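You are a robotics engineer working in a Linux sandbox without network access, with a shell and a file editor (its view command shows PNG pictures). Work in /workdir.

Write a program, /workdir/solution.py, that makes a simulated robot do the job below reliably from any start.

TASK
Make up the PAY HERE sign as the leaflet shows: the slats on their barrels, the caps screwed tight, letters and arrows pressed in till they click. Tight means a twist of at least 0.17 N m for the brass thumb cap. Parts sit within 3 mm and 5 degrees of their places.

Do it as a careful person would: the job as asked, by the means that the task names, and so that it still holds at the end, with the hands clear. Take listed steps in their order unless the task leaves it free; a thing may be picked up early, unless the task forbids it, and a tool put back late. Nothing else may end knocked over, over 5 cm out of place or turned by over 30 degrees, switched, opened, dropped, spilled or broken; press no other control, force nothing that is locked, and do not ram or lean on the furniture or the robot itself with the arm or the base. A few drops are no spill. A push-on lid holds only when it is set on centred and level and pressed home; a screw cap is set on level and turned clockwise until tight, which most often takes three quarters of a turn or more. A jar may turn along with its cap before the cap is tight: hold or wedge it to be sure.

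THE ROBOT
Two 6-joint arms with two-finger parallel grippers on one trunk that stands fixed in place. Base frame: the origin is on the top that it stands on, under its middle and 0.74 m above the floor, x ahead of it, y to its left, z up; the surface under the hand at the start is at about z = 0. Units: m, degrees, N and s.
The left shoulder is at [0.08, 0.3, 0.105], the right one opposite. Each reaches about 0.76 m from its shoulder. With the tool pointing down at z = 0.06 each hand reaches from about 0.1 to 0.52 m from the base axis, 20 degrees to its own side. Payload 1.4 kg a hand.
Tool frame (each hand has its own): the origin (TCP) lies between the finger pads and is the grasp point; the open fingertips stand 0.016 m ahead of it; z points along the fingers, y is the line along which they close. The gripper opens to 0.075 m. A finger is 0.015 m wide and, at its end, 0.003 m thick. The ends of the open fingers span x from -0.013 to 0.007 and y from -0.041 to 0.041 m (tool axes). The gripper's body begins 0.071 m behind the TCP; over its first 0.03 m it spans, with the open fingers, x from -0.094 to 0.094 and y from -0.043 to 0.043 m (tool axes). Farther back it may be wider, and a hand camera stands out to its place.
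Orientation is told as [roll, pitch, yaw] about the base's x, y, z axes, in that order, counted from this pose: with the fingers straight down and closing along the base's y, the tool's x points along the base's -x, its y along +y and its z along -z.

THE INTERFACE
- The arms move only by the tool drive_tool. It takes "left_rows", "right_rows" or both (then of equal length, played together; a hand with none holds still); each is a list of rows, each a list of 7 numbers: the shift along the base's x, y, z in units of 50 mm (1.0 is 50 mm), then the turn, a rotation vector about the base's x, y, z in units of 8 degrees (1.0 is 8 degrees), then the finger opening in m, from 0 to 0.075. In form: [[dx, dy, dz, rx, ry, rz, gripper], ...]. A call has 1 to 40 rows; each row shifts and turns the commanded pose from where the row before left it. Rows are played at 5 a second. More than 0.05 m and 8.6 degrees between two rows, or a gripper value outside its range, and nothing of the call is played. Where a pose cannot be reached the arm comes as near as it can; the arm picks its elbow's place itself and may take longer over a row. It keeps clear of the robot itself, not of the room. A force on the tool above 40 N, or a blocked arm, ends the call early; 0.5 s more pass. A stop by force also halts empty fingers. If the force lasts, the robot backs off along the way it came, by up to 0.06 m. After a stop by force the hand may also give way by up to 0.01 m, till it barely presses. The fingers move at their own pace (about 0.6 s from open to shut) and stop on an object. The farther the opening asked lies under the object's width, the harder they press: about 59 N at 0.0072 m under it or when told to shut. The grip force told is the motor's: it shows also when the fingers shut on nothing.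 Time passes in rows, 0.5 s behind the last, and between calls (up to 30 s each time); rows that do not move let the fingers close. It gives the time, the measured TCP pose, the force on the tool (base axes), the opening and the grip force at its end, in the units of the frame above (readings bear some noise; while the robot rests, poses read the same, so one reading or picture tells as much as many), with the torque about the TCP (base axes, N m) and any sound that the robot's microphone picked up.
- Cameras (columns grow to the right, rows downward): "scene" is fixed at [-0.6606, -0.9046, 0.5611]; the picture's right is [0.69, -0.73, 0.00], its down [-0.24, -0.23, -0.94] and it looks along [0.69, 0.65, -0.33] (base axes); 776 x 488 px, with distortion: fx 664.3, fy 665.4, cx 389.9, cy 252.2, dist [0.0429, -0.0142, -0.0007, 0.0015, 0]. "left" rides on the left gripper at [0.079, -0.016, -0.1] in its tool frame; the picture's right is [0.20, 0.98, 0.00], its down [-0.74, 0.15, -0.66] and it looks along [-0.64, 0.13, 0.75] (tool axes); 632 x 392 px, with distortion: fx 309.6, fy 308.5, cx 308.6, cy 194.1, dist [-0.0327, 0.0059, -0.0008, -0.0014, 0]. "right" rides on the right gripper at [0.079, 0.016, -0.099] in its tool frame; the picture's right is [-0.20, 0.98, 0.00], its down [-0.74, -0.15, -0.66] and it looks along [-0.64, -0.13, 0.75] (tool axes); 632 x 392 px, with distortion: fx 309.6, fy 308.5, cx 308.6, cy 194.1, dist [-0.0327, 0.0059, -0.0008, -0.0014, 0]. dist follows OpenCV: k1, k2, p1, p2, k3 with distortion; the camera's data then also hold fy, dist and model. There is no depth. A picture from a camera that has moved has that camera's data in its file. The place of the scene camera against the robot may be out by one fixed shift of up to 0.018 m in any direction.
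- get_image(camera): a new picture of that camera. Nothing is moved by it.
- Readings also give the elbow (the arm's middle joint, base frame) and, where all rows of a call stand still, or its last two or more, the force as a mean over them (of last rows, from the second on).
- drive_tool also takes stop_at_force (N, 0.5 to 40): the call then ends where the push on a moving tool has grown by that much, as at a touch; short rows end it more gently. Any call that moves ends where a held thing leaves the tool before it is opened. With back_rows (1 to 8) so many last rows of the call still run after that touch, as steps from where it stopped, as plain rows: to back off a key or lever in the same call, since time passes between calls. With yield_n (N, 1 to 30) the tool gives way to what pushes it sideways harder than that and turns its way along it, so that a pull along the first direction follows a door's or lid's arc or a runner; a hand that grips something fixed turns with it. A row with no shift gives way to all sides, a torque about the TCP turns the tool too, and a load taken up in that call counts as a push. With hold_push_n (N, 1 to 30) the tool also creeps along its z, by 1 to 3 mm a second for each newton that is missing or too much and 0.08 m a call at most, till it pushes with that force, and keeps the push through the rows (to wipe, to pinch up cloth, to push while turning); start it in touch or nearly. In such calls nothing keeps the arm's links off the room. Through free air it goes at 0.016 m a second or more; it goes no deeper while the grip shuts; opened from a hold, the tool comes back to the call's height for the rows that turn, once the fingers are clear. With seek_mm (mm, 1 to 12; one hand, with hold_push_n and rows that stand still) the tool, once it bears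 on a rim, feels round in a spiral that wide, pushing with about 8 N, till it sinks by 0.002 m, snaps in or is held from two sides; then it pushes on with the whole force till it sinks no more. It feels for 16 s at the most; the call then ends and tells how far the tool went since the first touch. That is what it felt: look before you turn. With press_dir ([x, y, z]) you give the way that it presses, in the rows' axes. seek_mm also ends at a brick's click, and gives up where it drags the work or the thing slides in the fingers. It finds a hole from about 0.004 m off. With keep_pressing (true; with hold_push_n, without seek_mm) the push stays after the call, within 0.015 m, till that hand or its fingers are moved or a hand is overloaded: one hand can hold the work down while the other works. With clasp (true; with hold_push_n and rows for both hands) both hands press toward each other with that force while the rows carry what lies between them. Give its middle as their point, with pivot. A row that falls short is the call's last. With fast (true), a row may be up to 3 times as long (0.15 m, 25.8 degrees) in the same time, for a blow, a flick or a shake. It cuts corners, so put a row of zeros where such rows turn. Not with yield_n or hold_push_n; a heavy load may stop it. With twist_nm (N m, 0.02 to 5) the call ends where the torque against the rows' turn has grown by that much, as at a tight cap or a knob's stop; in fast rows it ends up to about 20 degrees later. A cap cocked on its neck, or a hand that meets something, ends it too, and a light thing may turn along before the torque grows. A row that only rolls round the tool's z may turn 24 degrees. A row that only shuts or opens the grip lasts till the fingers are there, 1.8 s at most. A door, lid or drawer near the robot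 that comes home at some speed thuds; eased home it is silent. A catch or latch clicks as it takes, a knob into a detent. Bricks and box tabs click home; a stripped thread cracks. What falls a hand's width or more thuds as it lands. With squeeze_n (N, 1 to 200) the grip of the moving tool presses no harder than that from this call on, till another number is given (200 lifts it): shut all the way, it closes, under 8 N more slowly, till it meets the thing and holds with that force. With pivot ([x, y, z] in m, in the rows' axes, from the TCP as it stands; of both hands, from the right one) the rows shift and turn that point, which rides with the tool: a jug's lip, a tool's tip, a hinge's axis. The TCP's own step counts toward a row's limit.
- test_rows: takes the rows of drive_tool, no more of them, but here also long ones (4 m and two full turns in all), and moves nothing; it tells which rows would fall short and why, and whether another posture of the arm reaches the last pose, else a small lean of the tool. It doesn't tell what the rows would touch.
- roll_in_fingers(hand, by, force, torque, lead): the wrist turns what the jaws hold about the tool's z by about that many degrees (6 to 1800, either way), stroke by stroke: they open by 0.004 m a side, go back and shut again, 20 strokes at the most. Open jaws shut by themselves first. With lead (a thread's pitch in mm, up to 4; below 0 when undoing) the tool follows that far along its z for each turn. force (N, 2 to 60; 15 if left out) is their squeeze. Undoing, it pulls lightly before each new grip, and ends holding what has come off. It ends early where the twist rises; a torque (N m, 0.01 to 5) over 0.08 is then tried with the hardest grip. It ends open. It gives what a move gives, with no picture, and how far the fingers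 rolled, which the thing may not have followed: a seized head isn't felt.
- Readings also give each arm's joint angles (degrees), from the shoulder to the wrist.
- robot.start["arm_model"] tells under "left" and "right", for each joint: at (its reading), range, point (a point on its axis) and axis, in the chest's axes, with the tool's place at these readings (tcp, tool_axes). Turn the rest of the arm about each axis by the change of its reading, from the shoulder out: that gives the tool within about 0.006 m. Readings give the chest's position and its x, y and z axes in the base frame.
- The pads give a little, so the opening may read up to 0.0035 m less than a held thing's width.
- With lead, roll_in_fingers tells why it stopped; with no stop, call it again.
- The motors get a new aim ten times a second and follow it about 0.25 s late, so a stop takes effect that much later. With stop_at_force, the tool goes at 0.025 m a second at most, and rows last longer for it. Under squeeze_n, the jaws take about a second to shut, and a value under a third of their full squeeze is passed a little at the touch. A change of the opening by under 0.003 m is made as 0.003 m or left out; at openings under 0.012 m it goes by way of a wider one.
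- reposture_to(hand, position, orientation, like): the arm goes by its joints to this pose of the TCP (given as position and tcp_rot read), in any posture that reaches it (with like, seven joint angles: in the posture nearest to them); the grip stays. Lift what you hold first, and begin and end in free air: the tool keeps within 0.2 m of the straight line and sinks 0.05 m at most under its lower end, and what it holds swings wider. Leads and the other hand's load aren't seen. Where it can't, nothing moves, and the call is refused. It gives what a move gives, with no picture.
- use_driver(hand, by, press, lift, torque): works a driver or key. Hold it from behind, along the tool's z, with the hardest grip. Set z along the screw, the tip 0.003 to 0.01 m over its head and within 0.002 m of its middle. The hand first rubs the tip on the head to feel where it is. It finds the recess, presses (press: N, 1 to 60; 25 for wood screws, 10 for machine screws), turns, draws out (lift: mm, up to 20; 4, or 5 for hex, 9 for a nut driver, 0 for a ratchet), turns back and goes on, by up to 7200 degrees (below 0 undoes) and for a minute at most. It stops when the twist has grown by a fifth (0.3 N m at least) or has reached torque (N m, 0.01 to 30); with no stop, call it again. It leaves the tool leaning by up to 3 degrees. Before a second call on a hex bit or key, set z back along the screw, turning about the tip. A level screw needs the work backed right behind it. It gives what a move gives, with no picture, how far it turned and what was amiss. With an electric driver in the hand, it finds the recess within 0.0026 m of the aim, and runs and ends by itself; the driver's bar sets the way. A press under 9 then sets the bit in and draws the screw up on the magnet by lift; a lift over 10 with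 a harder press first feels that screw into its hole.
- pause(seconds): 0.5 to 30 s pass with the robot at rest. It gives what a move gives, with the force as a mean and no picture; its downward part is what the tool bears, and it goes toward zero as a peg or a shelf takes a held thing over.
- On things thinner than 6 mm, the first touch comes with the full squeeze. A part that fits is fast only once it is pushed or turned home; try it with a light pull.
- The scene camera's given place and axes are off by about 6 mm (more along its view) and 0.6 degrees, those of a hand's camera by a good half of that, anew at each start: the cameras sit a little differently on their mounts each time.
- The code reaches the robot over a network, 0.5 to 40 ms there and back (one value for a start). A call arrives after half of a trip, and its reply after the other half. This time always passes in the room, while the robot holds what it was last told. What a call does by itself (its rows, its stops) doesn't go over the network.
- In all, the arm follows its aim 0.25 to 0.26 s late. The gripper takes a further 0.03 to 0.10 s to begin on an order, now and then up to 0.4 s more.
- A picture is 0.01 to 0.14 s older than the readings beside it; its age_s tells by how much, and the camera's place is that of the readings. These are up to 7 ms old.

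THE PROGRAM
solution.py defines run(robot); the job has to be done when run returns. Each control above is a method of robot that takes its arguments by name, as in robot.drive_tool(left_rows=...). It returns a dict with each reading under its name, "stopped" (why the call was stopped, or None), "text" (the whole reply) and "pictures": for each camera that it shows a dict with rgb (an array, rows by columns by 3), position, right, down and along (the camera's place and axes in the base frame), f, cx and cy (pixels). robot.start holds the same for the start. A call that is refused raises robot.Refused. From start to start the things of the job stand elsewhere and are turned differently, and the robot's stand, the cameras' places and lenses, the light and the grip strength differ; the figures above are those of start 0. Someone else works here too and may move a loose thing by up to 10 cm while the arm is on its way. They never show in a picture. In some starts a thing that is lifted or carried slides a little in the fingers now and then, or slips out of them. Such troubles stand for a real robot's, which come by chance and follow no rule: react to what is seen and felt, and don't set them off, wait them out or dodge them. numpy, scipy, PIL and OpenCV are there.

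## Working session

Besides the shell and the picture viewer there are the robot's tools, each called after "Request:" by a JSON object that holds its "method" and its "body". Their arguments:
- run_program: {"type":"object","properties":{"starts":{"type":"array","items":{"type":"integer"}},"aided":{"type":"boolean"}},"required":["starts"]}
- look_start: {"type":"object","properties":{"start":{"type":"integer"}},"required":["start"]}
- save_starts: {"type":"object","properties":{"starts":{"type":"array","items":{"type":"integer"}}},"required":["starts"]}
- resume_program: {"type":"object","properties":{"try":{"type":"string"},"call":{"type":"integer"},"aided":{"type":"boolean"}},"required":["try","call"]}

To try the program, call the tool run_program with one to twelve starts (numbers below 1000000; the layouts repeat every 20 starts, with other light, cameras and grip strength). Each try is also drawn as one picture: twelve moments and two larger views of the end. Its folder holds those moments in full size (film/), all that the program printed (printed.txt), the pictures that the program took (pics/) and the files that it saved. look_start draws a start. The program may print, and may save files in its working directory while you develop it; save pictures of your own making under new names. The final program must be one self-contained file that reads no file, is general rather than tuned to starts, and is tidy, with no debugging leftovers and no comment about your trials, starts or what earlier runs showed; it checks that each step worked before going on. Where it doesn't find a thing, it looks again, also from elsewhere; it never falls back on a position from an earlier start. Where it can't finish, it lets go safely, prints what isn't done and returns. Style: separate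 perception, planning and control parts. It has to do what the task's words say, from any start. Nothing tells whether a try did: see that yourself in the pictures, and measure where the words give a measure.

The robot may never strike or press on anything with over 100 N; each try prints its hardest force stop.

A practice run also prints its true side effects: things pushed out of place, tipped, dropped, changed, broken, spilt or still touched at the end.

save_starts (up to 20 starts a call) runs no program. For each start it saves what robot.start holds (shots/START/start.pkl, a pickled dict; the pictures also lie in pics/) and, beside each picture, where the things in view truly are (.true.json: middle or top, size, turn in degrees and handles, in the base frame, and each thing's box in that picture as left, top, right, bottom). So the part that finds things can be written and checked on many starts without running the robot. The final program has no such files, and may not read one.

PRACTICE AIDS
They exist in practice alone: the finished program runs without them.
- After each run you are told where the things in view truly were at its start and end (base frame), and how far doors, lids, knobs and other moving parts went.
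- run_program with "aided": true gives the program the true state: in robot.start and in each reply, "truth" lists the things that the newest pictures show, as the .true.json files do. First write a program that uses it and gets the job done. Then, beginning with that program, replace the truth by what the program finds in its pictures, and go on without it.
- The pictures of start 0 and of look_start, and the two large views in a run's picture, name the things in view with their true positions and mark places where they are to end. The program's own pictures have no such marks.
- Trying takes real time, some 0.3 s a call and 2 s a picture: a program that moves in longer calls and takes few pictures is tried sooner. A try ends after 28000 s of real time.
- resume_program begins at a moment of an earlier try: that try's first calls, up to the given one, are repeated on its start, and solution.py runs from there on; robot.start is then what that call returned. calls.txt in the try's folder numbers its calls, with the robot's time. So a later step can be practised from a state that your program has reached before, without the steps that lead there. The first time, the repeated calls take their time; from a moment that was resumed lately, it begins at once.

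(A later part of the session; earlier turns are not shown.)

```bash
cd /workdir && cat src/85_fitting.py src/90_job.py
```

```text
# =====================================================================
# Control: fitting the parts
# =====================================================================

AIMS = np.vstack([(0, 0), (0, 0), circle(0.0015, 4), (0, 0), circle(0.0028, 6)])   # round the seat, try by try
TIGHT_TWIST = 0.17


class Fitter(Handler):
    def hover(self, aim, height):
        """Brings the part over its seat, by what the camera shows."""
        arm, hold, world = self.arm, self.hold, self.world
        for _ in range(3):
            self.feel()
            if world.lost & set(world.sign()) and not world.seen & set(world.sign()):
                world.mislay(Part("plate", None), world.estimator.poses["plate"][:3, 3])
                raise Setback("the plate is not where it was")
            seat = world.place_of(hold.slot) @ flat(*aim, 0)
            if min(self.planner.slack(arm.hand, hold.tool_for(T)) for T in (seat, raised(seat, height))) < -1 * DEG:
                raise Setback(f"the {hold.part.kind} cannot be fitted with this grip")
            miss = difference(raised(seat, height), hold.pose)
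            log('  hover', mm(miss))  #D
            if norm(miss[:2]) < 0.001 and abs(miss[2]) < 0.002 and norm(miss[3:]) < 1 * DEG:
                break
            arm.go(hold.tool_for(raised(seat, height)), pace=0.008)
            arm.settle(hold.tool_for(raised(seat, height)), 0.0007, 2)
        return seat

    def has_sunk(self):
        hold = self.hold
        if hold.part.kind in SLATS:   # a slat that rests on one stud swings in the fingers
            self.feel()
        log('  sunk?', mm(difference(raised(self.world.place_of(hold.slot), LEAD_IN[hold.part.kind]), hold.pose)), (self.world.heights_in(hold.slot, hold.pose) - LEAD_IN[hold.part.kind]) * 1000, 'F', self.arm.force)  #D
        depth = 0.002 if hold.part.kind == "cap" else 0.0032
        return self.world.heights_in(hold.slot, hold.pose).max() < LEAD_IN[hold.part.kind] - depth

    def rub(self, middle, radius):
        """Rubs the part round in a small circle, turning it a little to and fro."""
        angles = np.linspace(0, 2 * np.pi, 11)
        sway = (0.8 if self.hold.part.kind in SLATS else 2.5) * DEG
        ring = [middle @ flat(radius * np.cos(a), radius * np.sin(a), 0, sway * np.sin(2.5 * a)) for a in angles]
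        self.arm.go(*map(self.hold.tool_for, ring + [middle]), pushing=True)

    def engage(self):
        """Gets the part onto its studs, or its pegs into their holes."""
        arm, hold = self.arm, self.hold
        lead, wide = LEAD_IN[hold.part.kind], hold.part.kind in SLATS
        self.travel(hold.tool_for(raised(self.world.place_of(hold.slot), lead + 0.012)))
        for aim in AIMS:
            seat = self.hover(aim, lead + (0.005 if wide else 0.003))
            pushed = raised(seat, lead - (0.008 if wide else 0.006))
            arm.go(hold.tool_for(pushed), pace=0.003, hold=2, pushing=True)
            middle = moved(pushed, (seat - hold.pose)[:3, 3] * (1, 1, 0))
            for radius in (0.0025, 0.004, 0.0055):
                if self.has_sunk():
                    return
                self.rub(middle, radius)
            if self.has_sunk():
                return
            arm.go(hold.tool_for(raised(seat, lead + 0.006)), pace=0.004)
        raise Setback(f"the {hold.part.kind} does not go into its place")

    def lower(self):
        """Slides a barrel or a slat down its studs."""
        hold = self.hold
        seat = self.world.place_of(hold.slot)
        self.arm.go(hold.tool_for(raised(seat, -0.004)), pace=0.004, hold=2, pushing=True)
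        if hold.part.kind in SLATS or self.world.heights_in(hold.slot, hold.pose).max() > 0.002:
            self.arm.press(12, rows=8)
        log('  lowered', mm(difference(seat, hold.pose)), 'F', self.arm.force)  #D
        self.release(seat)
        self.relocate(hold.part)

    def press_home(self):
        """Presses a letter in till it clicks, or is found to be fast."""
        arm, hold = self.arm, self.hold
        for force in (18, 28):
            if not arm.clicked:
                arm.press(force, rows=14)
                log('  pressed', force, mm(difference(self.world.place_of(hold.slot), hold.pose)), 'F', arm.force, arm.clicked)  #D
        if not arm.clicked:
            arm.go(hold.tool_for(raised(self.world.place_of(hold.slot), 0.008)), pace=0.003, pushing=True)
            self.feel()
            log('  pulled', mm(difference(self.world.place_of(hold.slot), hold.pose)), 'F', arm.force)  #D
            if self.world.heights_in(hold.slot, hold.pose).max() > 0.0025:
                raise Setback(f"the {hold.part.kind} did not click in")
        self.release(self.world.place_of(hold.slot))
        self.world.fill(hold.slot, hold.part)

    def turn_cap(self, start, end, height, **options):
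        """Turns the hand about the cap's stud, from one angle to another."""
        hold = self.hold
        seat = raised(self.world.place_of(hold.slot), height)
        angles = np.linspace(start, end, int(abs(end - start) / (6.5 * DEG)) + 2)[1:]
        return self.arm.go(*(hold.tool_for(seat @ pose(rz(angle))) for angle in angles), **options)

    def cap_angle(self, least, most):
        middle = (least + most) / 2
        return middle + wrap(yaw_of(inv(self.world.place_of(self.hold.slot)) @ self.hold.pose) - middle)

    def tighten(self, angle, least, idle):
        """Turns on in small steps till the twist is well over what is asked; idle is what a loose cap reads."""
        twists = []
        while len(twists) < 8 and angle > least - 4 * DEG:
            self.turn_cap(angle, angle - 4 * DEG, -0.004, hold=2, pushing=True)
            angle -= 4 * DEG
            twists.append(self.arm.moment[2] - idle)
            log('    twist', angle / DEG, self.cap_angle(angle, angle) / DEG, self.arm.moment * 100, 'F', self.arm.force)  #D
            if len(twists) > 1 and min(twists[-2:]) > TIGHT_TWIST + 0.1:
                return True
        return len(twists) == 8 and np.median(twists[-4:]) > TIGHT_TWIST + 0.04

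    def regrip(self, start, end, height):
        """Lets go of the cap, turns the hand back and takes the cap again."""
        arm, hold = self.arm, self.hold
        arm.grip(hold.grasp.opening)
        hold.inside = hold.anchor = inv(hold.grasp.offset)
        self.turn_cap(start, end, height + 0.001)
        self.look()
        arm.settle(hold.tool_for(raised(self.world.place_of(hold.slot), height) @ pose(rz(end))), 0.001)
        arm.grip(0)
        if not hold.gripped:
            raise Setback("the cap is not in the fingers")

    def screw(self):
        """Screws a cap down stroke by stroke, and tightens it. Its height is kept by counting the turns."""
        arm, hold, world = self.arm, self.hold, self.world
        least, most = self.planner.stroke(arm.hand, world.place_of(hold.slot), hold.grasp)
        height, idle = world.heights_in(hold.slot, hold.part.pose)[0] if hold.threaded else THREAD_LENGTH, [0.0]
        log('  stroke', least / DEG, most / DEG)  #D
        for _ in range(int(2200 * DEG / (most - least)) + 3):
            start = self.cap_angle(least, most)
            stopped = self.turn_cap(start, least, height - 0.0025, hold=2, pushing=True, twist_nm=0.2)
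            angle = self.cap_angle(least, most)
            height = max(0.0, height - THREAD_PITCH * (start - angle) / (2 * np.pi))
            log('  turned', (start - angle) / DEG, 'height', height * 1000, mm(difference(world.place_of(hold.slot), hold.pose))[:5], 'M', arm.moment * 100, 'F', arm.force)  #D
            if not hold.threaded and world.heights_in(hold.slot, hold.pose)[0] > THREAD_LENGTH + 0.0015:
                self.turn_cap(angle, most, LEAD_IN["cap"], pushing=True)
                raise Setback("the cap did not take the thread")
            hold.threaded, hold.part.pose = True, raised(world.place_of(hold.slot), height)
            if not stopped:
                idle.append(arm.moment[2])
            elif height < THREAD_LENGTH / 2 and self.tighten(angle, least, max(0.0, np.median(idle))):
                self.release(world.place_of(hold.slot))
                return world.fill(hold.slot, hold.part)
            self.regrip(self.cap_angle(least, most), most, height)
        raise Setback("the cap does not get tight")

    def mount(self, seat):
        """Fits the part in the fingers, so that it ends in the pose seat."""
        hold, world = self.hold, self.world
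        begun = world.slot_under(hold.part) is hold.slot
        if begun and hold.part.kind in BRASS + ("H",):
            seat = seat @ pose(rz(yaw_of(inv(seat) @ hold.pose)))
        hold.slot.offset = hold.slot.offset @ pose(rz(yaw_of(inv(world.place_of(hold.slot)) @ seat)))
        hold.threaded = begun and hold.part.kind == "cap"
        self.attempt, self.arm.clicked = hold.tool_for(seat), False
        if not begun:
            self.lift()
            self.engage()
        world.estimator.loosen(world.sign(), spread(0.7, 0, 0, 0.2))
        {"cap": self.screw, **dict.fromkeys(LETTERS, self.press_home)}.get(hold.part.kind, self.lower)()


# =====================================================================
# The job
# =====================================================================

TRIPS_PER_STEP = 24


class SignMaker(Fitter):
    def note_seated(self, slots):
        """Barrels and slats need nothing more than to lie in their places."""
        world = self.world
        for slot, part in itertools.product(slots, world.stock()):
            if (slot.kind == part.kind and slot.kind in SLATS + ("barrel",) and not slot.done
                    and world.sits_in(slot, part.pose) and world.heights_in(slot, part.pose).max() < 0.003):
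                world.fill(slot, part)

    def carry_out(self, part, slot, carry):
        self.use(carry.hand)
        self.pinch(part, slot, carry.grasp)
        if carry.final:
            self.mount(carry.goal)
        else:
            with contextlib.suppress(Setback):
                self.lift()
            self.set_down()
        self.attempt = None

    def complete(self, slots):
        """Fills the slots of one step, and tells whether that worked."""
        troubled, looked_again = False, False
        for _ in range(TRIPS_PER_STEP):
            try:
                if troubled:
                    self.recover()
                    troubled = False
                self.search()
                if "plate" not in self.world.astray:
                    self.note_seated(slots)
                open_slots = [slot for slot in slots if not slot.done]
                if not open_slots:
                    return True
                plan = "plate" not in self.world.astray and self.planner.next_carry(open_slots)
                if plan:
                    log('PLAN', plan[0].kind, mm(plan[0].pose)[:3], 'slot', self.world.slots.index(plan[1]), plan[2].hand, 'cost', plan[2].cost, 'final' if plan[2].final else 'STAGED', 'tilt', plan[2].grasp.tilt / DEG, 'w', plan[2].grasp.width * 1000, '' if plan[2].grasp.square else 'ROUGH')  #D
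                    self.carry_out(*plan)
                elif looked_again:
                    break
                else:
                    self.world.doubt[:], looked_again = 1, True
            except Setback as setback:
                log('SETBACK', setback)  #D
                troubled = True
        return False

    def make_sign(self):
        self.survey()
        log('FOUND', [(p.kind, round(p.quality, 2)) for p in self.world.loose])  #D
        for slots in self.world.steps:
            checkpoint(self, str(self.world.steps.index(slots)))  #D
            if not self.complete(slots):
                break

    def withdraw(self):
        """Leaves both hands empty and clear of the work."""
        for action in [self.recover] * 2 * bool(self.hold) + [self.park]:
            with contextlib.suppress(Setback):
                action()


def run(robot):
    robot = begin(robot)  #D
    maker = SignMaker(robot)
    maker.make_sign()
    maker.withdraw()
    undone = [slot.kind for slot in maker.world.slots if not slot.done]
    print("Not fitted: " + ", ".join(undone) if undone else "The sign is made up.")
    log('END', undone)  #D
```

```bash
cd /workdir && cat src/55_world.py
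```

```text
# =====================================================================
# Perception: the state of the bench
# =====================================================================

@dataclass(eq=False)
class Slot:
    """A part's place in the finished sign, given in the axes of the plate or of a slat."""
    kind: str
    carrier: str
    offset: np.ndarray
    done: bool = False


@dataclass(eq=False)
class Part:
    kind: str
    pose: np.ndarray
    quality: float = 1.0

    @property
    def body(self):
        return apply(self.pose, corners(self.kind))


def sign_steps():
    """The places of the sign, step by step in the leaflet's order."""
    return [[Slot("barrel", "plate", flat(*stud, BARREL_HEIGHT)) for stud in STUDS],
            [Slot(slat, "plate", flat(0, ROW_Y[slat], SLAT_TOP)) for slat in SLATS],
            [Slot("cap", "plate", flat(*stud, SLAT_TOP + CAP_HEIGHT)) for stud in STUDS],
            *([Slot(kind, slat, flat(letter_x(slat, i), 0, LETTER_BODY)) for i, kind in enumerate(ROWS[slat])]
              for slat in SLATS)]


SPOTS = Grid(np.array([-0.09, -0.81]), (28, 55), 0.03).points(0.01).reshape(-1, 3)
SPOTS = SPOTS[np.min([norm(SPOTS - base) for base in BASE.values()], axis=0) < 0.64]


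def clearness(view, camera, cover):
    """How well each spot of the bench would show, from 0 to 1, if this view's camera had that pose."""
    inside = apply(inv(camera), SPOTS)
    free = (view.sample(cover, view.project(inside), cv2.INTER_NEAREST, HIDDEN) < HIDDEN) & (inside[:, 2] > 0.02)
    return free * (camera[2, 3] > 0.55 * norm(inside)) * np.clip((0.55 - norm(inside)) / 0.2, 0, 1)


class World:
    def __init__(self):
        self.estimator = Estimator()
        self.steps = sign_steps()
        self.slots = sum(self.steps, [])
        self.loose = []                     # small parts that lie about
        self.astray = set(LANDMARKS)        # landmarks that are in the fingers or have to be looked for
        self.seen = set()                   # landmarks that the last picture showed
        self.doubt = np.ones(len(SPOTS))    # for each spot, how likely it hides something
        self.fixed = np.zeros(FINE.shape, np.float32)
        self.white, self.last_view = {}, {}

    # ----- what is where

    def place_of(self, slot):
        return self.estimator.poses[slot.carrier] @ slot.offset

    def landmarks(self):
        """The landmarks whose places are known; the plate counts even while it has to be looked at again."""
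        return [name for name in self.estimator.poses if name == "plate" or name not in self.astray]

    def sign(self):
        """The landmarks that are one piece with the plate."""
        return ["plate"] + [slot.kind for slot in self.slots if slot.done and slot.kind in SLATS]

    def studs(self):
        return [apply(self.estimator.poses["plate"],
                      np.vstack([at_height(circle(STUD_RADIUS, 8, stud), z) for z in (0, STUD_LENGTH)]))
                for stud in STUDS if "plate" in self.estimator.poses]

    def fitted(self):
        """The small parts that are fast in their slots."""
        return [Part(slot.kind, self.place_of(slot)) for slot in self.slots if slot.done and slot.kind not in SLATS]

    def bodies(self, without=None):
        """Clouds of points round everything that belongs to the job."""
        things = [Part(name, self.estimator.poses[name]) for name in self.landmarks() if not without or name != without.kind]
        return [part.body for part in things + self.loose + self.fitted() if part is not without] + self.studs()

    def heights(self, without=None):
        heights = self.fixed.copy()
        for body in self.bodies(without):
            area = FINE.hull(body)
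            heights[area] = np.maximum(heights[area], body[:, 2].max())
        return heights

    def stock(self):
        """The parts that are known to lie about."""
        return self.loose + [Part(name, self.estimator.poses[name]) for name in self.landmarks() if name not in self.sign()]

    def missing(self):
        """The kinds of which too few have been found."""
        wanted = Counter(slot.kind for slot in self.slots if not slot.done)
        return set(wanted - Counter(part.kind for part in self.stock())) | (self.astray & {"plate"})

    def floor(self, x, y, without=None):
        """The height of the top at this place, and whether it has holes for pegs."""
        floor = float(FINE.value(self.fixed, (x, y)))
        floor = floor if floor < PEGBOARD_HEIGHT + 0.001 else 0.0
        holed = floor > PEGBOARD_HEIGHT - 0.001
        for name in set(self.landmarks()) - {without}:
            T = self.estimator.poses[name]
            if np.all(np.abs(apply(inv(T), (x, y, 0))[:2]) < footprint(name).max(axis=0)) and T[2, 3] > floor:
                floor, holed = T[2, 3], name in SLATS
        return floor, holed

    def rests(self, kind, x, y, yaw):
        """The poses in which a part may lie at this place."""
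        floor, holed = self.floor(x, y, kind)
        poses = [resting(kind, x, y, yaw, floor)]
        if kind in LEAN:
            poses.append(flat(x, y, floor + HEIGHT[kind], yaw))
        if holed and kind in LETTERS:
            poses.append(flat(x, y, floor + LETTER_BODY, yaw))
        return [moved(T, (x - T[0, 3], y - T[1, 3], 0)) for T in poses]

    def heights_in(self, slot, T):
        """How high a part with the pose T stands over its seat, at each of its holes or pegs."""
        points = [(-STUD_X, 0), (STUD_X, 0)] if slot.kind in SLATS else PEGS.get(slot.kind, [(0, 0)])
        return apply(inv(self.place_of(slot)) @ T, at_height(points, 0))[:, 2]

    def sits_in(self, slot, T):
        """Whether a part with the pose T has gone onto the studs or into the holes of this slot."""
        T_in_slot = inv(self.place_of(slot)) @ T
        order = {"H": 2, "barrel": 360, "cap": 360}.get(slot.kind, 1)
        return (norm(T_in_slot[:2, 3]) < 0.0035 and abs(wrap(yaw_of(T_in_slot) * order)) < order * 5 * DEG
                and np.all(np.abs(self.heights_in(slot, T)) < LEAD_IN[slot.kind] - 0.0015))

    def slot_under(self, part):
        """The open slot that this part has gone into, if any."""
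        return next((slot for slot in self.slots if slot.kind == part.kind and not slot.done
                     and slot.carrier in self.sign() and self.sits_in(slot, part.pose)), None)

    # ----- changes

    def remove(self, part):
        if part.kind in LANDMARKS:
            self.astray.add(part.kind)
        elif part in self.loose:
            self.loose.remove(part)

    def add(self, part):
        if part.kind in SLATS:
            self.estimator.put(part.kind, part.pose, spread(2, 2, 0.6, 1))
            self.astray.discard(part.kind)
        else:
            self.loose.append(part)

    def fill(self, slot, part):
        slot.done = True
        if part in self.loose:
            self.loose.remove(part)

    def mislay(self, part, where):
        """Notes that a thing has to be looked for, most likely near this point."""
        self.remove(part)
        self.doubt += 0.1 + 6 * np.exp(-0.5 * (norm(SPOTS[:, :2] - where[:2]) / 0.08) ** 2)

    # ----- plate and slats

    def set_out(self, views):
        """Learns the arms' errors and the whole bench from the first pictures."""
        estimator = self.estimator
        for hand in HANDS:
            self.white[hand] = table_colour([view for view in views if view.hand == hand])
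        for view in views:
            view.white, self.last_view[view.hand] = self.white[view.hand], view
            estimator.admit(view)
            self.check_mount(view)
            for slat in SLATS:
                self.find_slat(view, slat, on_table=True)
        self.find_plate(views)
        for view in views:
            estimator.admit(view)
            self.follow(view, set(self.landmarks()) & {"plate"}, ())
        self.fixed = fixed_heights(views, [Part(name, estimator.poses[name]).body for name in self.landmarks()])
        for view in views:
            self.spot_parts(view)

    def check_mount(self, view):
        X, covariance = self.estimator.expect(view, None)
        fit = fit_edges(view, functools.partial(finger_edges, opening=view.opening), X, covariance,
                        np.full(view.rgb.shape[:2], -1, np.float32), (10, 6, 3, 2, 1.5))
        if fit and fit.found > 0.88:
            self.estimator.observe(view, None, fit.weakened(3))

    def find_slat(self, view, slat, on_table=False):
        fit = find_slat(view, slat, SLAT_SIZE[2] + np.arange(1 if on_table else 3) * 0.025)
        if fit is None:
            return False
        if slat in self.astray or self.estimator.surprise(view, slat, fit) > 80:
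            T = view.camera @ fit.X
            if on_table or T[2, 3] < SLAT_SIZE[2] + 0.004 and tilt_of(T) < 2 * DEG:
                self.estimator.put(slat, flat(*T[:2, 3], SLAT_SIZE[2], yaw_of(T)), spread(50, 0.1, 0.03, 10))
            else:
                self.estimator.put(slat, T, spread(50, 20, 10, 10))
            self.astray.discard(slat)
        self.estimator.observe(view, slat, fit)
        return True

    def find_plate(self, views):
        """Finds the bare plate by its colour."""
        guess = plate_guess(views) if self.sign() == ["plate"] else None
        if guess is not None:
            self.estimator.put("plate", guess, spread(5, 0.1, 0.03, 1.5))
            self.astray.discard("plate")

    def edges_of(self, name, eye):
        """The edges of a landmark, with those of the letters on it."""
        letters = [model_edges(slot.kind, apply(inv(slot.offset), eye)).placed(slot.offset)[::3]
                   for slot in self.slots if slot.done and slot.carrier == name and slot.kind in LETTERS]
        return Edges.join([model_edges(name, eye)] + letters)

    def fit_landmark(self, view, name, held):
        """A landmark's fit near where it is expected; None if too little of it would show."""
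        cover = view.cover(self.bodies(without=Part(name, None)) + list(held), grow=4)
        edges_from = functools.partial(self.edges_of, name)
        X, covariance = self.estimator.expect(view, name)
        sure = np.sqrt(np.trace(covariance[:3, :3])) < 0.003
        fit = fit_edges(view, edges_from, X, covariance, cover, (4, 3, 2, 1.5) if sure else (8, 6, 4, 3, 2, 1.5))
        if fit and fit.soundness < 0.75 and name in SLATS:
            wide = fit_edges(view, edges_from, X, covariance + np.diag(spread(3, 1, 0.3, 0.8) ** 2), cover,
                             (10, 7, 4, 3, 2, 1.5))
            fit = wide if wide and wide.soundness > 0.8 and wide.crosswise.sum() > 14 else fit
        if fit and name == "plate":
            fit = fit.weakened(1.7)
        fit and log('  track', name, round(fit.found, 2), len(fit.met), 'x', int(fit.crosswise.sum()), len(fit.crosswise), 'sur', round(self.estimator.surprise(view, name, fit)))  #D
        fit and log_fit(view, name, fit.X)  #D
        return fit if fit and len(fit.met) >= 25 else None

    def follow(self, view, names, held):
        """Learns from the landmarks where they and the hand are. Tells whether the sign is where it was expected,
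        or None if the picture leaves that open.

        The plate's dark, parallel edges are easily mistaken for one another, so only a slat may bring a surprise."""
        estimator, sign = self.estimator, self.sign()
        pinned = missed = 0
        for name in sorted(names, key=lambda name: (name == "plate", name)):
            fit = self.fit_landmark(view, name, held)
            if fit is None:
                continue
            if name in SLATS and fit.soundness > 0.75 and fit.crosswise.sum() > 14:
                for _ in range(6):
                    if estimator.surprise(view, name, fit) > 30:
                        estimator.loosen(sign if name in sign else [name], spread(1.2, 0.1, 0.05, 0.3))
                        estimator.unsettle(view.hand, spread(0.8, 0.8, 0.25, 0.25))
            if fit.soundness > 0.6 and estimator.surprise(view, name, fit) < 45:
                estimator.observe(view, name, fit)
                self.seen.add(name)
                pinned += fit.crosswise.sum() * (name in sign)
            elif fit.soundness < 0.48:
                missed += len(fit.met) * (name in sign)
        return True if pinned >= 12 and pinned > missed / 4 else False if missed >= 45 else None

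    def find_sign(self, view, held):
        """Looks for the sign round where it was, and moves it to where the picture shows it beyond doubt."""
        estimator, sign = self.estimator, self.sign()
        poses, covariance = dict(estimator.poses), estimator.P.copy()
        edges = Edges.join([self.edges_of(name, np.array([0, 0, 1.0])).placed(inv(poses["plate"]) @ poses[name]) for name in sign])
        for yaws in ((0,), (-4.5, -3, -1.5, 1.5, 3, 4.5)):
            score, T = max((slid_match(view, edges, poses["plate"] @ pose(rz(yaw * DEG)), view.cover(held)) for yaw in yaws),
                           key=lambda match: match[0])
            log('  slid', round(score), mm(inv(poses["plate"]) @ T))  #D
            if score < 15:
                break
            estimator.poses.update({name: T @ inv(poses["plate"]) @ poses[name] for name in sign})
            estimator.loosen(sign, spread(3, 0, 0, 1))
            fits = [fit for name in sign[1:] or sign if (fit := self.fit_landmark(view, name, held))]
            if (fits and min(fit.soundness for fit in fits) > 0.7 and sum(fit.crosswise.sum() for fit in fits) > 16
                    and sum(fit.met.sum() - fit.crosswise.sum() for fit in fits) > 16):
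                self.follow(view, sign, held)
                return True
            estimator.poses, estimator.P = dict(poses), covariance.copy()
        return False

    def track(self, view, held):
        """Follows the landmarks, and looks for the sign if it is not where it was."""
        self.seen = set()
        shows = self.follow(view, self.landmarks(), held)
        if "plate" not in self.estimator.poses or shows is None and "plate" not in self.astray:
            return
        if shows or self.find_sign(view, held):
            self.astray.discard("plate")
        elif "plate" not in self.astray:
            self.mislay(Part("plate", None), self.estimator.poses["plate"][:3, 3])

    def take_in(self, view, held=()):
        """Takes up a new picture; held are clouds of points in the tool's axes."""
        view.white, self.last_view[view.hand] = self.white[view.hand], view
        self.estimator.admit(view)
        self.track(view, [apply(view.tool, points) for points in held])

    # ----- small parts

    def capped(self, view, slot):
        """Whether there is a cap on this slot's stud; None if the picture does not tell."""
        if not self.seen & set(self.sign()):
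            return None
        return shows_brass(view, raised(self.place_of(slot), LEAD_IN["cap"] - CAP_HEIGHT), view.cover(grow=5))

    def find_again(self, view, part):
        """Measures a part anew; if it is gone, notes what else the picture shows."""
        if part.kind in SLATS:
            found = part.kind in self.seen or self.find_slat(view, part.kind)
            T = self.estimator.poses[part.kind]
        elif part.kind == "cap" and (slot := self.slot_under(part)):
            found = self.capped(view, slot) is not False
            T = raised(self.place_of(slot), self.heights_in(slot, part.pose)[0])
        else:
            T, fit = measure(view, part.kind, part.pose, view.cover(self.bodies(without=part)), 0.005)
            found = fit is not None and fit.found > 0.6
            log('    measured', part.kind, fit and (round(fit.found, 2), round(fit.shown, 2), round(fit.strain)), mm(difference(part.pose, T)))  #D
            fit and log_fit(view, part.kind, fit.X)  #D
        if not found:
            self.mislay(part, part.pose[:3, 3])
            self.spot_parts(view)
            return False
        stayed = gap(T, part.pose) < 0.012
        part.pose = T @ pose(rz(yaw_of(part.pose) - yaw_of(T))) if part.kind in BRASS else T
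        return stayed

    def guesses(self, view, point, kinds):
        """The kinds and poses of the parts that may show as the patch at this point."""
        pixel = view.pixels(point)
        if kinds == BRASS:
            for kind in kinds:
                x, y, _ = view.ground(pixel, self.floor(*point[:2])[0] + 0.6 * HEIGHT[kind])[0]
                yield kind, self.rests(kind, x, y, 0.0)[0]
            return
        z = self.rests("E", *point[:2], 0)[-1][2, 3]
        for kind, x, y, yaw in letter_guesses(view, view.ground(pixel, z)[0], kinds, z):
            for T in self.rests(kind, x, y, yaw):
                yield kind, pose(T[:3, :3], view.ground(view.pixels(np.array([x, y, z])), T[2, 3])[0])

    def identify(self, view, point, kinds, cover):
        """The part that explains the patch at this point best, be it low on the bench or up on a slat of the sign."""
        high = view.ground(view.pixels(point), PLATE_SIZE[2] + SLAT_TOP + 0.012)[0]
        points = [point] + [high] * bool(self.floor(*high[:2])[0] > SLAT_TOP)
        best = Part(None, None, 0.0)
        for kind, guess in itertools.chain(*(self.guesses(view, point, kinds) for point in points)):
            T, fit = measure(view, kind, guess, cover, 0.006 if kind in BRASS else 0.003)
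            if quality(fit) > best.quality:
                best = Part(kind, T, quality(fit))
        return best

    def spot_caps(self, view):
        """Adds the caps that have come to sit on the studs of the sign, and returns all that do."""
        slots = [slot for slot in self.slots if slot.kind == "cap" and not slot.done and set(SLATS) < set(self.sign())]
        for slot in slots:
            if slot not in map(self.slot_under, self.loose) and self.capped(view, slot):
                self.add(Part("cap", raised(self.place_of(slot), THREAD_LENGTH)))
        return [part for part in self.loose if slots and self.slot_under(part) in slots]

    def spot_parts(self, view):
        """Adds the loose parts that this picture shows."""
        self.doubt *= 1 - 0.85 * clearness(view, view.camera, view.cover(grow=15))
        cover, placed = view.cover(self.studs()), self.fitted() + self.spot_caps(view)
        for point, kinds in part_seeds(view, view.cover([part.body for part in placed]) < 0):
            known = [part for part in self.loose if norm(part.pose[:2, 3] - point[:2]) < 0.022 and part.kind in kinds]
            if FINE.value(self.fixed, point) > 0.03 or any(part.quality > 0.96 for part in known):
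                continue
            part = self.identify(view, point, kinds, cover)
            if part.quality < 0.66 or any(norm((other.pose - part.pose)[:3, 3]) < 0.02 for other in placed):
                continue
            rivals = [other for other in self.loose if gap(other.pose, part.pose) < 0.018 and other not in placed]
            if all(part.quality > other.quality for other in rivals):
                self.loose = [other for other in self.loose if other not in rivals] + [part]
```

```bash
cd /workdir && cat src/60_planning.py
```

```text
# =====================================================================
# Planning: grasps, places to set a part down, and ways through the air
# =====================================================================

# Where a part can be pinched: x, y (mm), the direction away from the camera (degrees), width (mm), cost.
PINCHES = {
    "E": [(-1, 0, 0, 44, 0), (-1, 0, 180, 44, 0), (-1.5, 0, 90, 25.8, 0.5), (-1.5, 0, -90, 25.8, 0.5)],
    "H": [(0, 0, 90, 32.6, 0), (0, 0, -90, 32.6, 0), (11, 0, 0, 44, 0.5), (-11, 0, 180, 44, 0.5)],
    "P": [(-9, 0, 0, 44, 0), (-9, 0, 180, 44, 0), (0, 8, 90, 32, 0.7), (0, 8, -90, 32, 0.7)],
    "R": [(-10, 0, 0, 44, 0), (-10, 0, 180, 44, 0), (-0.7, 8.5, 90, 32.2, 0.7), (-0.7, 8.5, -90, 32.2, 0.7)],
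    "A": [(6.5, 0, 0, 44, 0), (-6.5, 0, 180, 44, 0)],
    "Y": [(0, -12, -90, 10.3, 0.5), (6, 0, 0, 44, 0), (-6, 0, 180, 44, 0)],
    "arrow": [(0, 9, 90, 12.4, 0), (0, 0, 0, 44, 1), (0, 0, 180, 44, 1)],
    "barrel": [(0, 0, heading, 20, 0) for heading in range(0, 360, 15)],
    "cap": [(0, 0, heading, 25, 0) for heading in range(0, 360, 15)],
    **{slat: [(0, 0, 0, 56, 0), (0, 0, 180, 56, 0)] for slat in SLATS},
}
# Pinches that are good enough to fetch a part, but not to fit it.
ROUGH_PINCHES = {
    "A": [(1.6 * s, -16.6, heading * s, 36.7, 1) for s in (-1, 1) for heading in (73, -107)],
    "Y": [(0, -17, 90, 10.3, 1)],
    "arrow": [(0, 15, -90, 12.4, 1)] + [(7 * s, -9.8, heading * s, 26.3, 1) for s in (-1, 1) for heading in (130, -50)],
    **{slat: [(x, 0, heading, 56, abs(x) / 12) for x in (-50, -25, 25, 50) for heading in (0, 180)] for slat in SLATS},
}
PINCH_DEPTH = {"barrel": 0.013, "cap": 0.0105}
LIFT = 0.022
REGRASP_COST = 9.0
PARKED = np.array([55, -5, 115, 75, 0, 0]) * DEG
SURVEY = np.array([(swing, 6, 99, 81, -40, -75) for swing in (65, 35, 5, -20, -45)] + [(-40, 0, 100, 78, 0, 0)]
                  + [(swing, 4, 101, 81, 40, 85) for swing in (-70, -45, -20, 5, 30, 58)]) * DEG
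LOOKOUTS = np.array([(swing, *reach, sway, roll) for swing in range(-100, 101, 20)
                     for reach in ((-14, 114, 80), (4, 98, 80), (22, 78, 83), (40, 54, 85))
                     for sway in (-35, 0, 35) for roll in (-110, -55, 0, 55, 110)]) * DEG


def mirrored(hand, q):
    return q * (SIDE[hand], 1, 1, 1, SIDE[hand], SIDE[hand])


@dataclass(eq=False)
class Grasp:
    offset: np.ndarray   # the tool in the part's axes
    width: float
    opening: float
    tilt: float          # about the line along which the fingers close
    cost: float
    square: bool         # whether the pads lie flat on the part from the first
    settled: np.ndarray  # the offset once the squeeze has turned the part flat to the pads


@dataclass(eq=False)
class Carry:
    """One trip of a part, to its slot or to a place from where it is easier to take."""
    cost: float
    hand: str
    grasp: Grasp
    goal: np.ndarray
    final: bool


def pinch_grasp(kind, pinch, tilt, lean=0, askew=0, square=True):
    """The grasp with the tool tilted in its fingers' plane, leaning across it and turned askew; None if too shallow."""
    x, y, heading, width, cost = pinch
    cost += abs(tilt) / 8 + (tilt / 20) ** 2 + abs(lean) / 5 + (lean / 12) ** 2 + abs(askew) / 8
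    tilt, lean, askew, width = tilt * DEG, lean * DEG, askew * DEG, width * MM
    opening = min(MAX_OPENING, round(width + (0.012 if lean else 0.014) + 0.012 * abs(askew), 3))
    slope = width / 2 * abs(np.tan(lean))
    depth = min(PINCH_DEPTH.get(kind, 0.009) + slope, HEIGHT[kind] - 0.001 - (opening / 2 + 0.002) * abs(np.sin(lean)))
    depth -= 0.005 * abs(np.sin(tilt))
    if depth + 0.004 * abs(np.sin(tilt)) - slope < 0.003:
        return None
    offset, settled = (pose(rz(heading * DEG + share * askew) @ rx(share * lean) @ ry(-tilt) @ DOWN, (x * MM, y * MM, -depth))
                       @ pose(None, (0, 0, -FINGERTIP)) for share in (1, 0))
    return Grasp(offset, width, opening, tilt, cost, square and not (lean or askew), settled)


@functools.lru_cache(maxsize=None)
def grasps(kind):
    return [pinch_grasp(kind, pinch, tilt) for pinch in PINCHES[kind] for tilt in (0, 10, 20, 30, 38, -12, -24)]


@functools.lru_cache(maxsize=None)
def rough_grasps(kind):
    pinches = [(pinch, True) for pinch in PINCHES[kind]] + [(pinch, False) for pinch in ROUGH_PINCHES.get(kind, ())]
    ways = list(itertools.product((0, 10, 20, 30, 38, -12, -24, -32, -39), (0,) if kind in SLATS else range(-35, 36, 7),
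                                  (0, -14, 14) if kind in LETTERS else (0,)))
    wide = list(filter(None, (pinch_grasp(kind, pinch, *way, square) for pinch, square in pinches for way in ways)))
    return wide + [replace(grasp, opening=round(grasp.width + 0.006, 3), cost=grasp.cost + 3) for grasp in wide if grasp.square]


@functools.lru_cache(maxsize=None)
def gripper_points(hand, opening):
    """Points on the outside of the gripper, its camera and the wrist, in the tool's axes."""
    edges = [FINGER_OUTER, FINGER_FRONT, np.vstack([FINGER_BACK, (-0.094, 0.01, -0.071)]),
             np.array([(-5.6, 2, 15.8), (-28, 6, -13), (-50, 18, -52)]) * MM]
    line = np.vstack([np.linspace(a, b, 5)[:-1] for edge in edges for a, b in zip(edge, edge[1:])])
    cube = np.array(list(itertools.product((-1, 1), repeat=3)))
    body = [(x, y, z) for x in (-0.094, -0.045, 0.012) for y in (-0.05, 0, 0.05) for z in (-0.071, -0.11)]
    wrist = [(x, y, z) for x in (-0.085, -0.005) for y in (-0.04, 0.04) for z in (-0.16, -0.22)]
    return np.vstack([finger_points(line, -1, opening), finger_points(line, 1, opening), body, wrist,
                      CAMERA_MOUNT[hand][:3, 3] + (0.006, 0, -0.006) + 0.02 * cube])


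def skin(kind):
    """Points all over a part's underside."""
    outline = footprint(kind)
    if kind in SLATS:
        outline = np.array([(x, y) for x in np.linspace(-0.15, 0.15, 21) for y in (-0.028, 0, 0.028)])
    return at_height(np.vstack([outline, (0, 0)]), -HEIGHT[kind])


class Obstacles:
    """The bench's height map, grown by a few margins."""
    CORE, TIGHT, NEAR, WIDE = -0.002, 0.002, 0.006, 0.014

    def __init__(self, heights):
        self.grown = {margin: (cv2.dilate if margin > 0 else cv2.erode)(heights, disc(2 * abs(margin) / FINE.pace + 1.5))
                      for margin in (self.CORE, self.TIGHT, self.NEAR, self.WIDE)}

    def room(self, points, margin):
        """The least height of a cloud of points, or of each of many, over the grown map."""
        return np.min(points[..., 2] - FINE.value(self.grown[margin], points), axis=-1)

    def crowding(self, points):
        core, tight = (np.clip(-self.room(points, margin), 0, 0.02) for margin in (self.CORE, self.TIGHT))
        return ((core > 0) * 12 + core * 1500 + (tight > 0) * 7 + tight * 300
                + (self.room(points, self.NEAR) < -0.001) * 2.0 + (self.room(points, self.WIDE) < -0.001) * 0.7)


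class Planner:
    def __init__(self, world):
        self.world, self.estimator = world, world.estimator
        self.failures = []   # tool poses that did not work, with their hands

    def slack(self, hand, T):
        """How far the joints stay from their limits at these tool poses; negative if out of reach."""
        q, (low, high) = self.estimator.joints(hand, T), self.estimator.limits(hand)
        return np.nan_to_num(np.minimum(q - low, high - q).min(axis=-1), nan=-1.0)

    def visit_cost(self, hand, poses, options, obstacles, rise=LIFT):
        """For each of a part's poses and each grasp, the cost of bringing the tool there from above."""
        tools = poses[:, None] @ np.array([grasp.offset for grasp in options])
        slack = np.minimum(self.slack(hand, tools), self.slack(hand, raised(tools, rise)))
        cost = np.where(slack > 1.5 * DEG, 2 * np.exp(-slack / (5 * DEG)), np.inf)
        openings = np.array([grasp.opening for grasp in options])
        for opening in np.unique(openings):
            chosen = np.isfinite(cost) & (openings == opening)
            if chosen.any():
                low = tools[chosen]
                room = np.minimum(*(body_room(hand, self.estimator.joints(hand, T), opening) for T in (low, raised(low, rise))))
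                cost[chosen] += np.where(room > -0.004, 6 * np.exp(-np.maximum(room, -0.004) / 0.005), np.inf)
                cost[chosen] += obstacles.crowding(apply(low, gripper_points(hand, opening)))
        for failed in (T for other, T in self.failures if other == hand):
            alike = np.einsum("...ij,ij", tools[..., :3, :3], failed[:3, :3]) > 1 + 2 * np.cos(22 * DEG)
            cost += 7 * (alike & (norm(tools[..., :3, 3] - failed[:3, 3]) < 0.02))
        return cost

    def allows(self, hand, tools, opening, obstacles, margin=Obstacles.TIGHT, room=0.0):
        """Whether the tool can have these poses without meeting anything."""
        return ((self.slack(hand, tools) > 1.5 * DEG) & (body_room(hand, self.estimator.joints(hand, tools), opening) > 0.003)
                & (obstacles.room(apply(tools, gripper_points(hand, opening)), margin) > room))

    def taking_cost(self, hand, poses, options, obstacles):
        return self.visit_cost(hand, poses, options, obstacles) + [grasp.cost for grasp in options]

    def fitting_cost(self, hand, slot, obstacles):
        """The poses in which a part fills its slot, and for each of them and each grasp the cost of fitting it."""
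        turns = np.arange(0, 360, 15) if slot.kind in BRASS else (0, 180) if slot.kind == "H" else (0,)
        seats = self.world.place_of(slot) @ pose(rz(np.array(turns) * DEG))
        cost = self.visit_cost(hand, seats, grasps(slot.kind), obstacles, LEAD_IN[slot.kind] + 0.008)
        if slot.kind == "cap":   # leave room for a first stroke
            cost = cost + np.minimum(np.roll(cost, 7, axis=0), 3)
        tilts = np.abs([grasp.tilt for grasp in grasps(slot.kind)])
        return seats, cost + np.where(tilts > (0 if slot.kind == "cap" else 21 * DEG), np.inf, tilts / (4 * DEG))

    def resting_places(self, kind, obstacles):
        """The poses in which a part can be set down on a free, level top between the arms."""
        poses = []
        for x, y in itertools.product(np.arange(0.09, 0.47, 0.02), np.arange(-0.44, 0.45, 0.02)):
            floor = self.world.floor(x, y)[0]
            if kind in SLATS or (floor == 0 and abs(y) < 0.3 or abs(floor - PLATE_SIZE[2]) < 0.002) and (
                    obstacles.room(at_height(circle(0.018 if kind in BRASS else 0.028, 12, (x, y)), floor),
                                   obstacles.NEAR) > -0.002
                    and obstacles.room(np.array([[x, y, floor]]), obstacles.WIDE) > -0.002):
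                poses += [flat(x, y, floor + HEIGHT[kind], yaw * DEG) for yaw in range(0, 360, 15 if kind in SLATS else 30)]
        poses = np.array(poses).reshape(-1, 4, 4)
        if kind in SLATS:
            underside = apply(poses, skin(kind))
            level = np.abs(FINE.value(obstacles.grown[obstacles.TIGHT], underside) - underside[..., 2]) < 0.002
            poses = poses[(obstacles.room(underside, obstacles.NEAR) > -0.002) & level[:, 15:48].all(axis=1)]
        return poses

    def direct_carry(self, part, slot, obstacles):
        options, plans = grasps(part.kind), []
        for hand in HANDS:
            seats, cost = self.fitting_cost(hand, slot, obstacles)
            cost = cost + self.taking_cost(hand, part.pose[None], options, obstacles)
            seat, k = np.unravel_index(np.argmin(cost), cost.shape)
            plans.append(Carry(cost[seat, k], hand, options[k], seats[seat], True))
        return min(plans, key=lambda plan: plan.cost)

    def onward_cost(self, part, places, slot, obstacles):
        """For each place, what it costs to take the part by way of it to its slot."""
        same = 12 if slot.kind in BRASS else 1   # a round part's turn makes no difference
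        costs = [self.taking_cost(hand, places[::same], grasps(slot.kind), obstacles)
                 + self.fitting_cost(hand, slot, obstacles)[1].min(axis=0) for hand in HANDS]
        distance = norm(places[:, :2, 3] - self.world.place_of(slot)[:2, 3])
        return (np.minimum(np.repeat(np.min(costs, axis=(0, 2)), same), 30 + 50 * distance)
                + 2 * norm(places[:, :2, 3] - part.pose[:2, 3]))

    def staged_carry(self, part, slot, obstacles):
        """The best trip to a resting place on the way to the slot."""
        places = self.resting_places(part.kind, obstacles)
        plans = [Carry(np.inf, None, None, None, False)]
        if not len(places):
            return plans[0]
        onward = self.onward_cost(part, places, slot, obstacles) + REGRASP_COST
        for hand in HANDS:
            taking = self.taking_cost(hand, part.pose[None], rough_grasps(part.kind), obstacles)[0]
            best = [k for k in np.argsort(taking)[:10] if np.isfinite(taking[k])]
            if best:
                options = [rough_grasps(part.kind)[k] for k in best]
                settled = [replace(grasp, offset=grasp.settled) for grasp in options]
                cost = taking[best] + self.visit_cost(hand, places, settled, obstacles) + onward[:, None]
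                place, k = np.unravel_index(np.argmin(cost), cost.shape)
                plans.append(Carry(cost[place, k], hand, options[k], places[place], False))
        return min(plans, key=lambda plan: plan.cost)

    def resting_place(self, hand, part, grasp, slot):
        """Where to set down a part that is held with this grasp."""
        obstacles = Obstacles(self.world.heights())
        places = self.resting_places(part.kind, obstacles)
        if not len(places):
            return part.pose
        cost = self.visit_cost(hand, places, [grasp], obstacles)[:, 0] + self.onward_cost(part, places, slot, obstacles)
        return places[np.argmin(cost)] if np.isfinite(cost.min()) else part.pose

    def next_carry(self, slots):
        """The easiest trip of any part toward any of these slots, as part, slot and carry; None if there is none."""
        world, plans = self.world, []
        begun = {world.slot_under(part): part for part in world.stock() if world.slot_under(part) in slots}
        for part in world.stock():
            fitting = [slot for slot in slots if slot.kind == part.kind and (begun.get(slot) is part or not begun)]
            obstacles = Obstacles(world.heights(without=part)) if fitting else None
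            for slot in fitting:
                carry = self.direct_carry(part, slot, obstacles)
                in_the_way = any(other is not part and gap(other.pose, carry.goal) < 0.03 for other in world.loose)
                plans.append((carry.cost + 2 * gap(part.pose, carry.goal) + 30 * in_the_way, part, slot, carry))
        if plans and not begun and min(plan[0] for plan in plans) > REGRASP_COST:
            for part, slot in {part: slot for _, part, slot, _ in plans}.items():
                carry = self.staged_carry(part, slot, Obstacles(world.heights(without=part)))
                plans.append((carry.cost, part, slot, carry))
        plans = [plan for plan in plans if np.isfinite(plan[0])]
        return min(plans, key=lambda plan: plan[0])[1:] if plans else None

    def stroke(self, hand, seat, grasp):
        """The least and the greatest angle to which a cap can be turned from the pose seat with this grasp."""
        angles = np.arange(-250, 251, 5) * DEG
        free = self.allows(hand, seat @ pose(rz(angles)) @ grasp.offset, grasp.opening, Obstacles(self.world.heights()))
        return (np.max(angles[~free & (angles < 0)], initial=angles[0]) + 7 * DEG,
                np.min(angles[~free & (angles > 0)], initial=angles[-1]) - 7 * DEG)

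    def next_lookout(self, hand_in_use):
        """The hand and the joint readings from which most is to be found; None if all has been looked at."""
        obstacles, best = Obstacles(self.world.heights()), (1.5, None)
        for hand in HANDS:
            view = self.world.last_view[hand]
            tools, cover = self.estimator.tool(hand, LOOKOUTS, 0), view.cover(grow=15)
            free = self.allows(hand, tools, 0.03, obstacles, obstacles.WIDE, 0.05) & (tools[:, 1, 3] * SIDE[hand] > -0.1)
            for q, tool in zip(LOOKOUTS[free], tools[free]):
                gain = self.world.doubt @ clearness(view, tool @ view.mount, cover) * (1 if hand == hand_in_use else 0.7)
                best = max(best, (gain, (hand, q)), key=lambda choice: choice[0])
        return best[1]

    def reachable_above(self, hand, T, rise, opening):
        """A pose over T, drawn back toward the arm's base as far as the joints ask."""
        inward = (BASE[hand] - T[:3, 3]) * (1, 1, 0)
        inward /= norm(inward)
        poses = np.array([pose(turn(np.cross((0, 0, 1), inward) * lean) @ T[:3, :3], T[:3, 3] + rise * (inward * back + (0, 0, 1)))
                          for lean, back in itertools.product(np.arange(0, 31, 3) * DEG, (0, 0.3, 0.6, -0.4))])
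        free = self.allows(hand, poses, round(opening, 3), Obstacles(self.world.heights()), Obstacles.NEAR, 0.005)
        return poses[np.argmax(free)] if free.any() else raised(T, LIFT)

    def route(self, hand, start, goal, opening, load=()):
        """Joint readings to pass through, so that the hand and the points of its load stay clear on the way."""
        obstacles = Obstacles(self.world.heights())
        points = np.vstack([gripper_points(hand, round(opening, 2)), *load])

        def drawn_in(q, share, swung, aside):
            return q + share * (np.r_[q[0] * (1 - swung) + aside * DEG, np.array([-8, 108, 80]) * DEG, q[4:]] - q)

        @functools.lru_cache(maxsize=None)
        def room(a, b):
            q = np.linspace(a, b, int(np.abs(np.subtract(a, b)).max() / (2 * DEG)) + 2)
            reached = apply(self.estimator.tool(hand, q, 0), points)
            return np.stack([obstacles.room(reached, obstacles.WIDE), obstacles.room(reached, obstacles.TIGHT),
                             body_room(hand, q, opening, load)], axis=-1)

        ends = [(share, 0, 0) for share in (0, 0.15, 0.3, 0.5, 0.75, 1)] + [(share, 0.6, 0) for share in (0.3, 0.6, 1)]
        ends += [(share, 0, aside) for share in (0.55, 0.9) for aside in (-28, -14, 14, 28)]
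        best = (-np.inf, [goal])
        for up, down in sorted(itertools.product(ends, ends), key=lambda pair: np.abs(pair).sum()):
            way = list(dict.fromkeys(map(tuple, (start, drawn_in(start, *up), drawn_in(goal, *down), goal))))
            if len(way) < 2:
                break
            rooms = np.concatenate([room(a, b) for a, b in zip(way, way[1:])])
            growth = np.array([0.003, 0.003, 0.001]) * (np.arange(len(rooms))[:, None] - 1)
            wanted = np.minimum((0.016, 0.016, 0.012), np.minimum(rooms[0] + growth, rooms[-1] + growth[::-1]))
            spare = np.sum(np.clip((rooms - wanted).min(axis=0), -0.05, 0) * (0.2, 1, 1))
            if spare > best[0] + 0.0005:
                best = (spare, [np.array(q) for q in way[1:]])
            if spare >= 0:
                break
        log('route', hand, 'spare', best[0] * 1000) if -1 < best[0] < 0 else None  #D
        return best[1]
```

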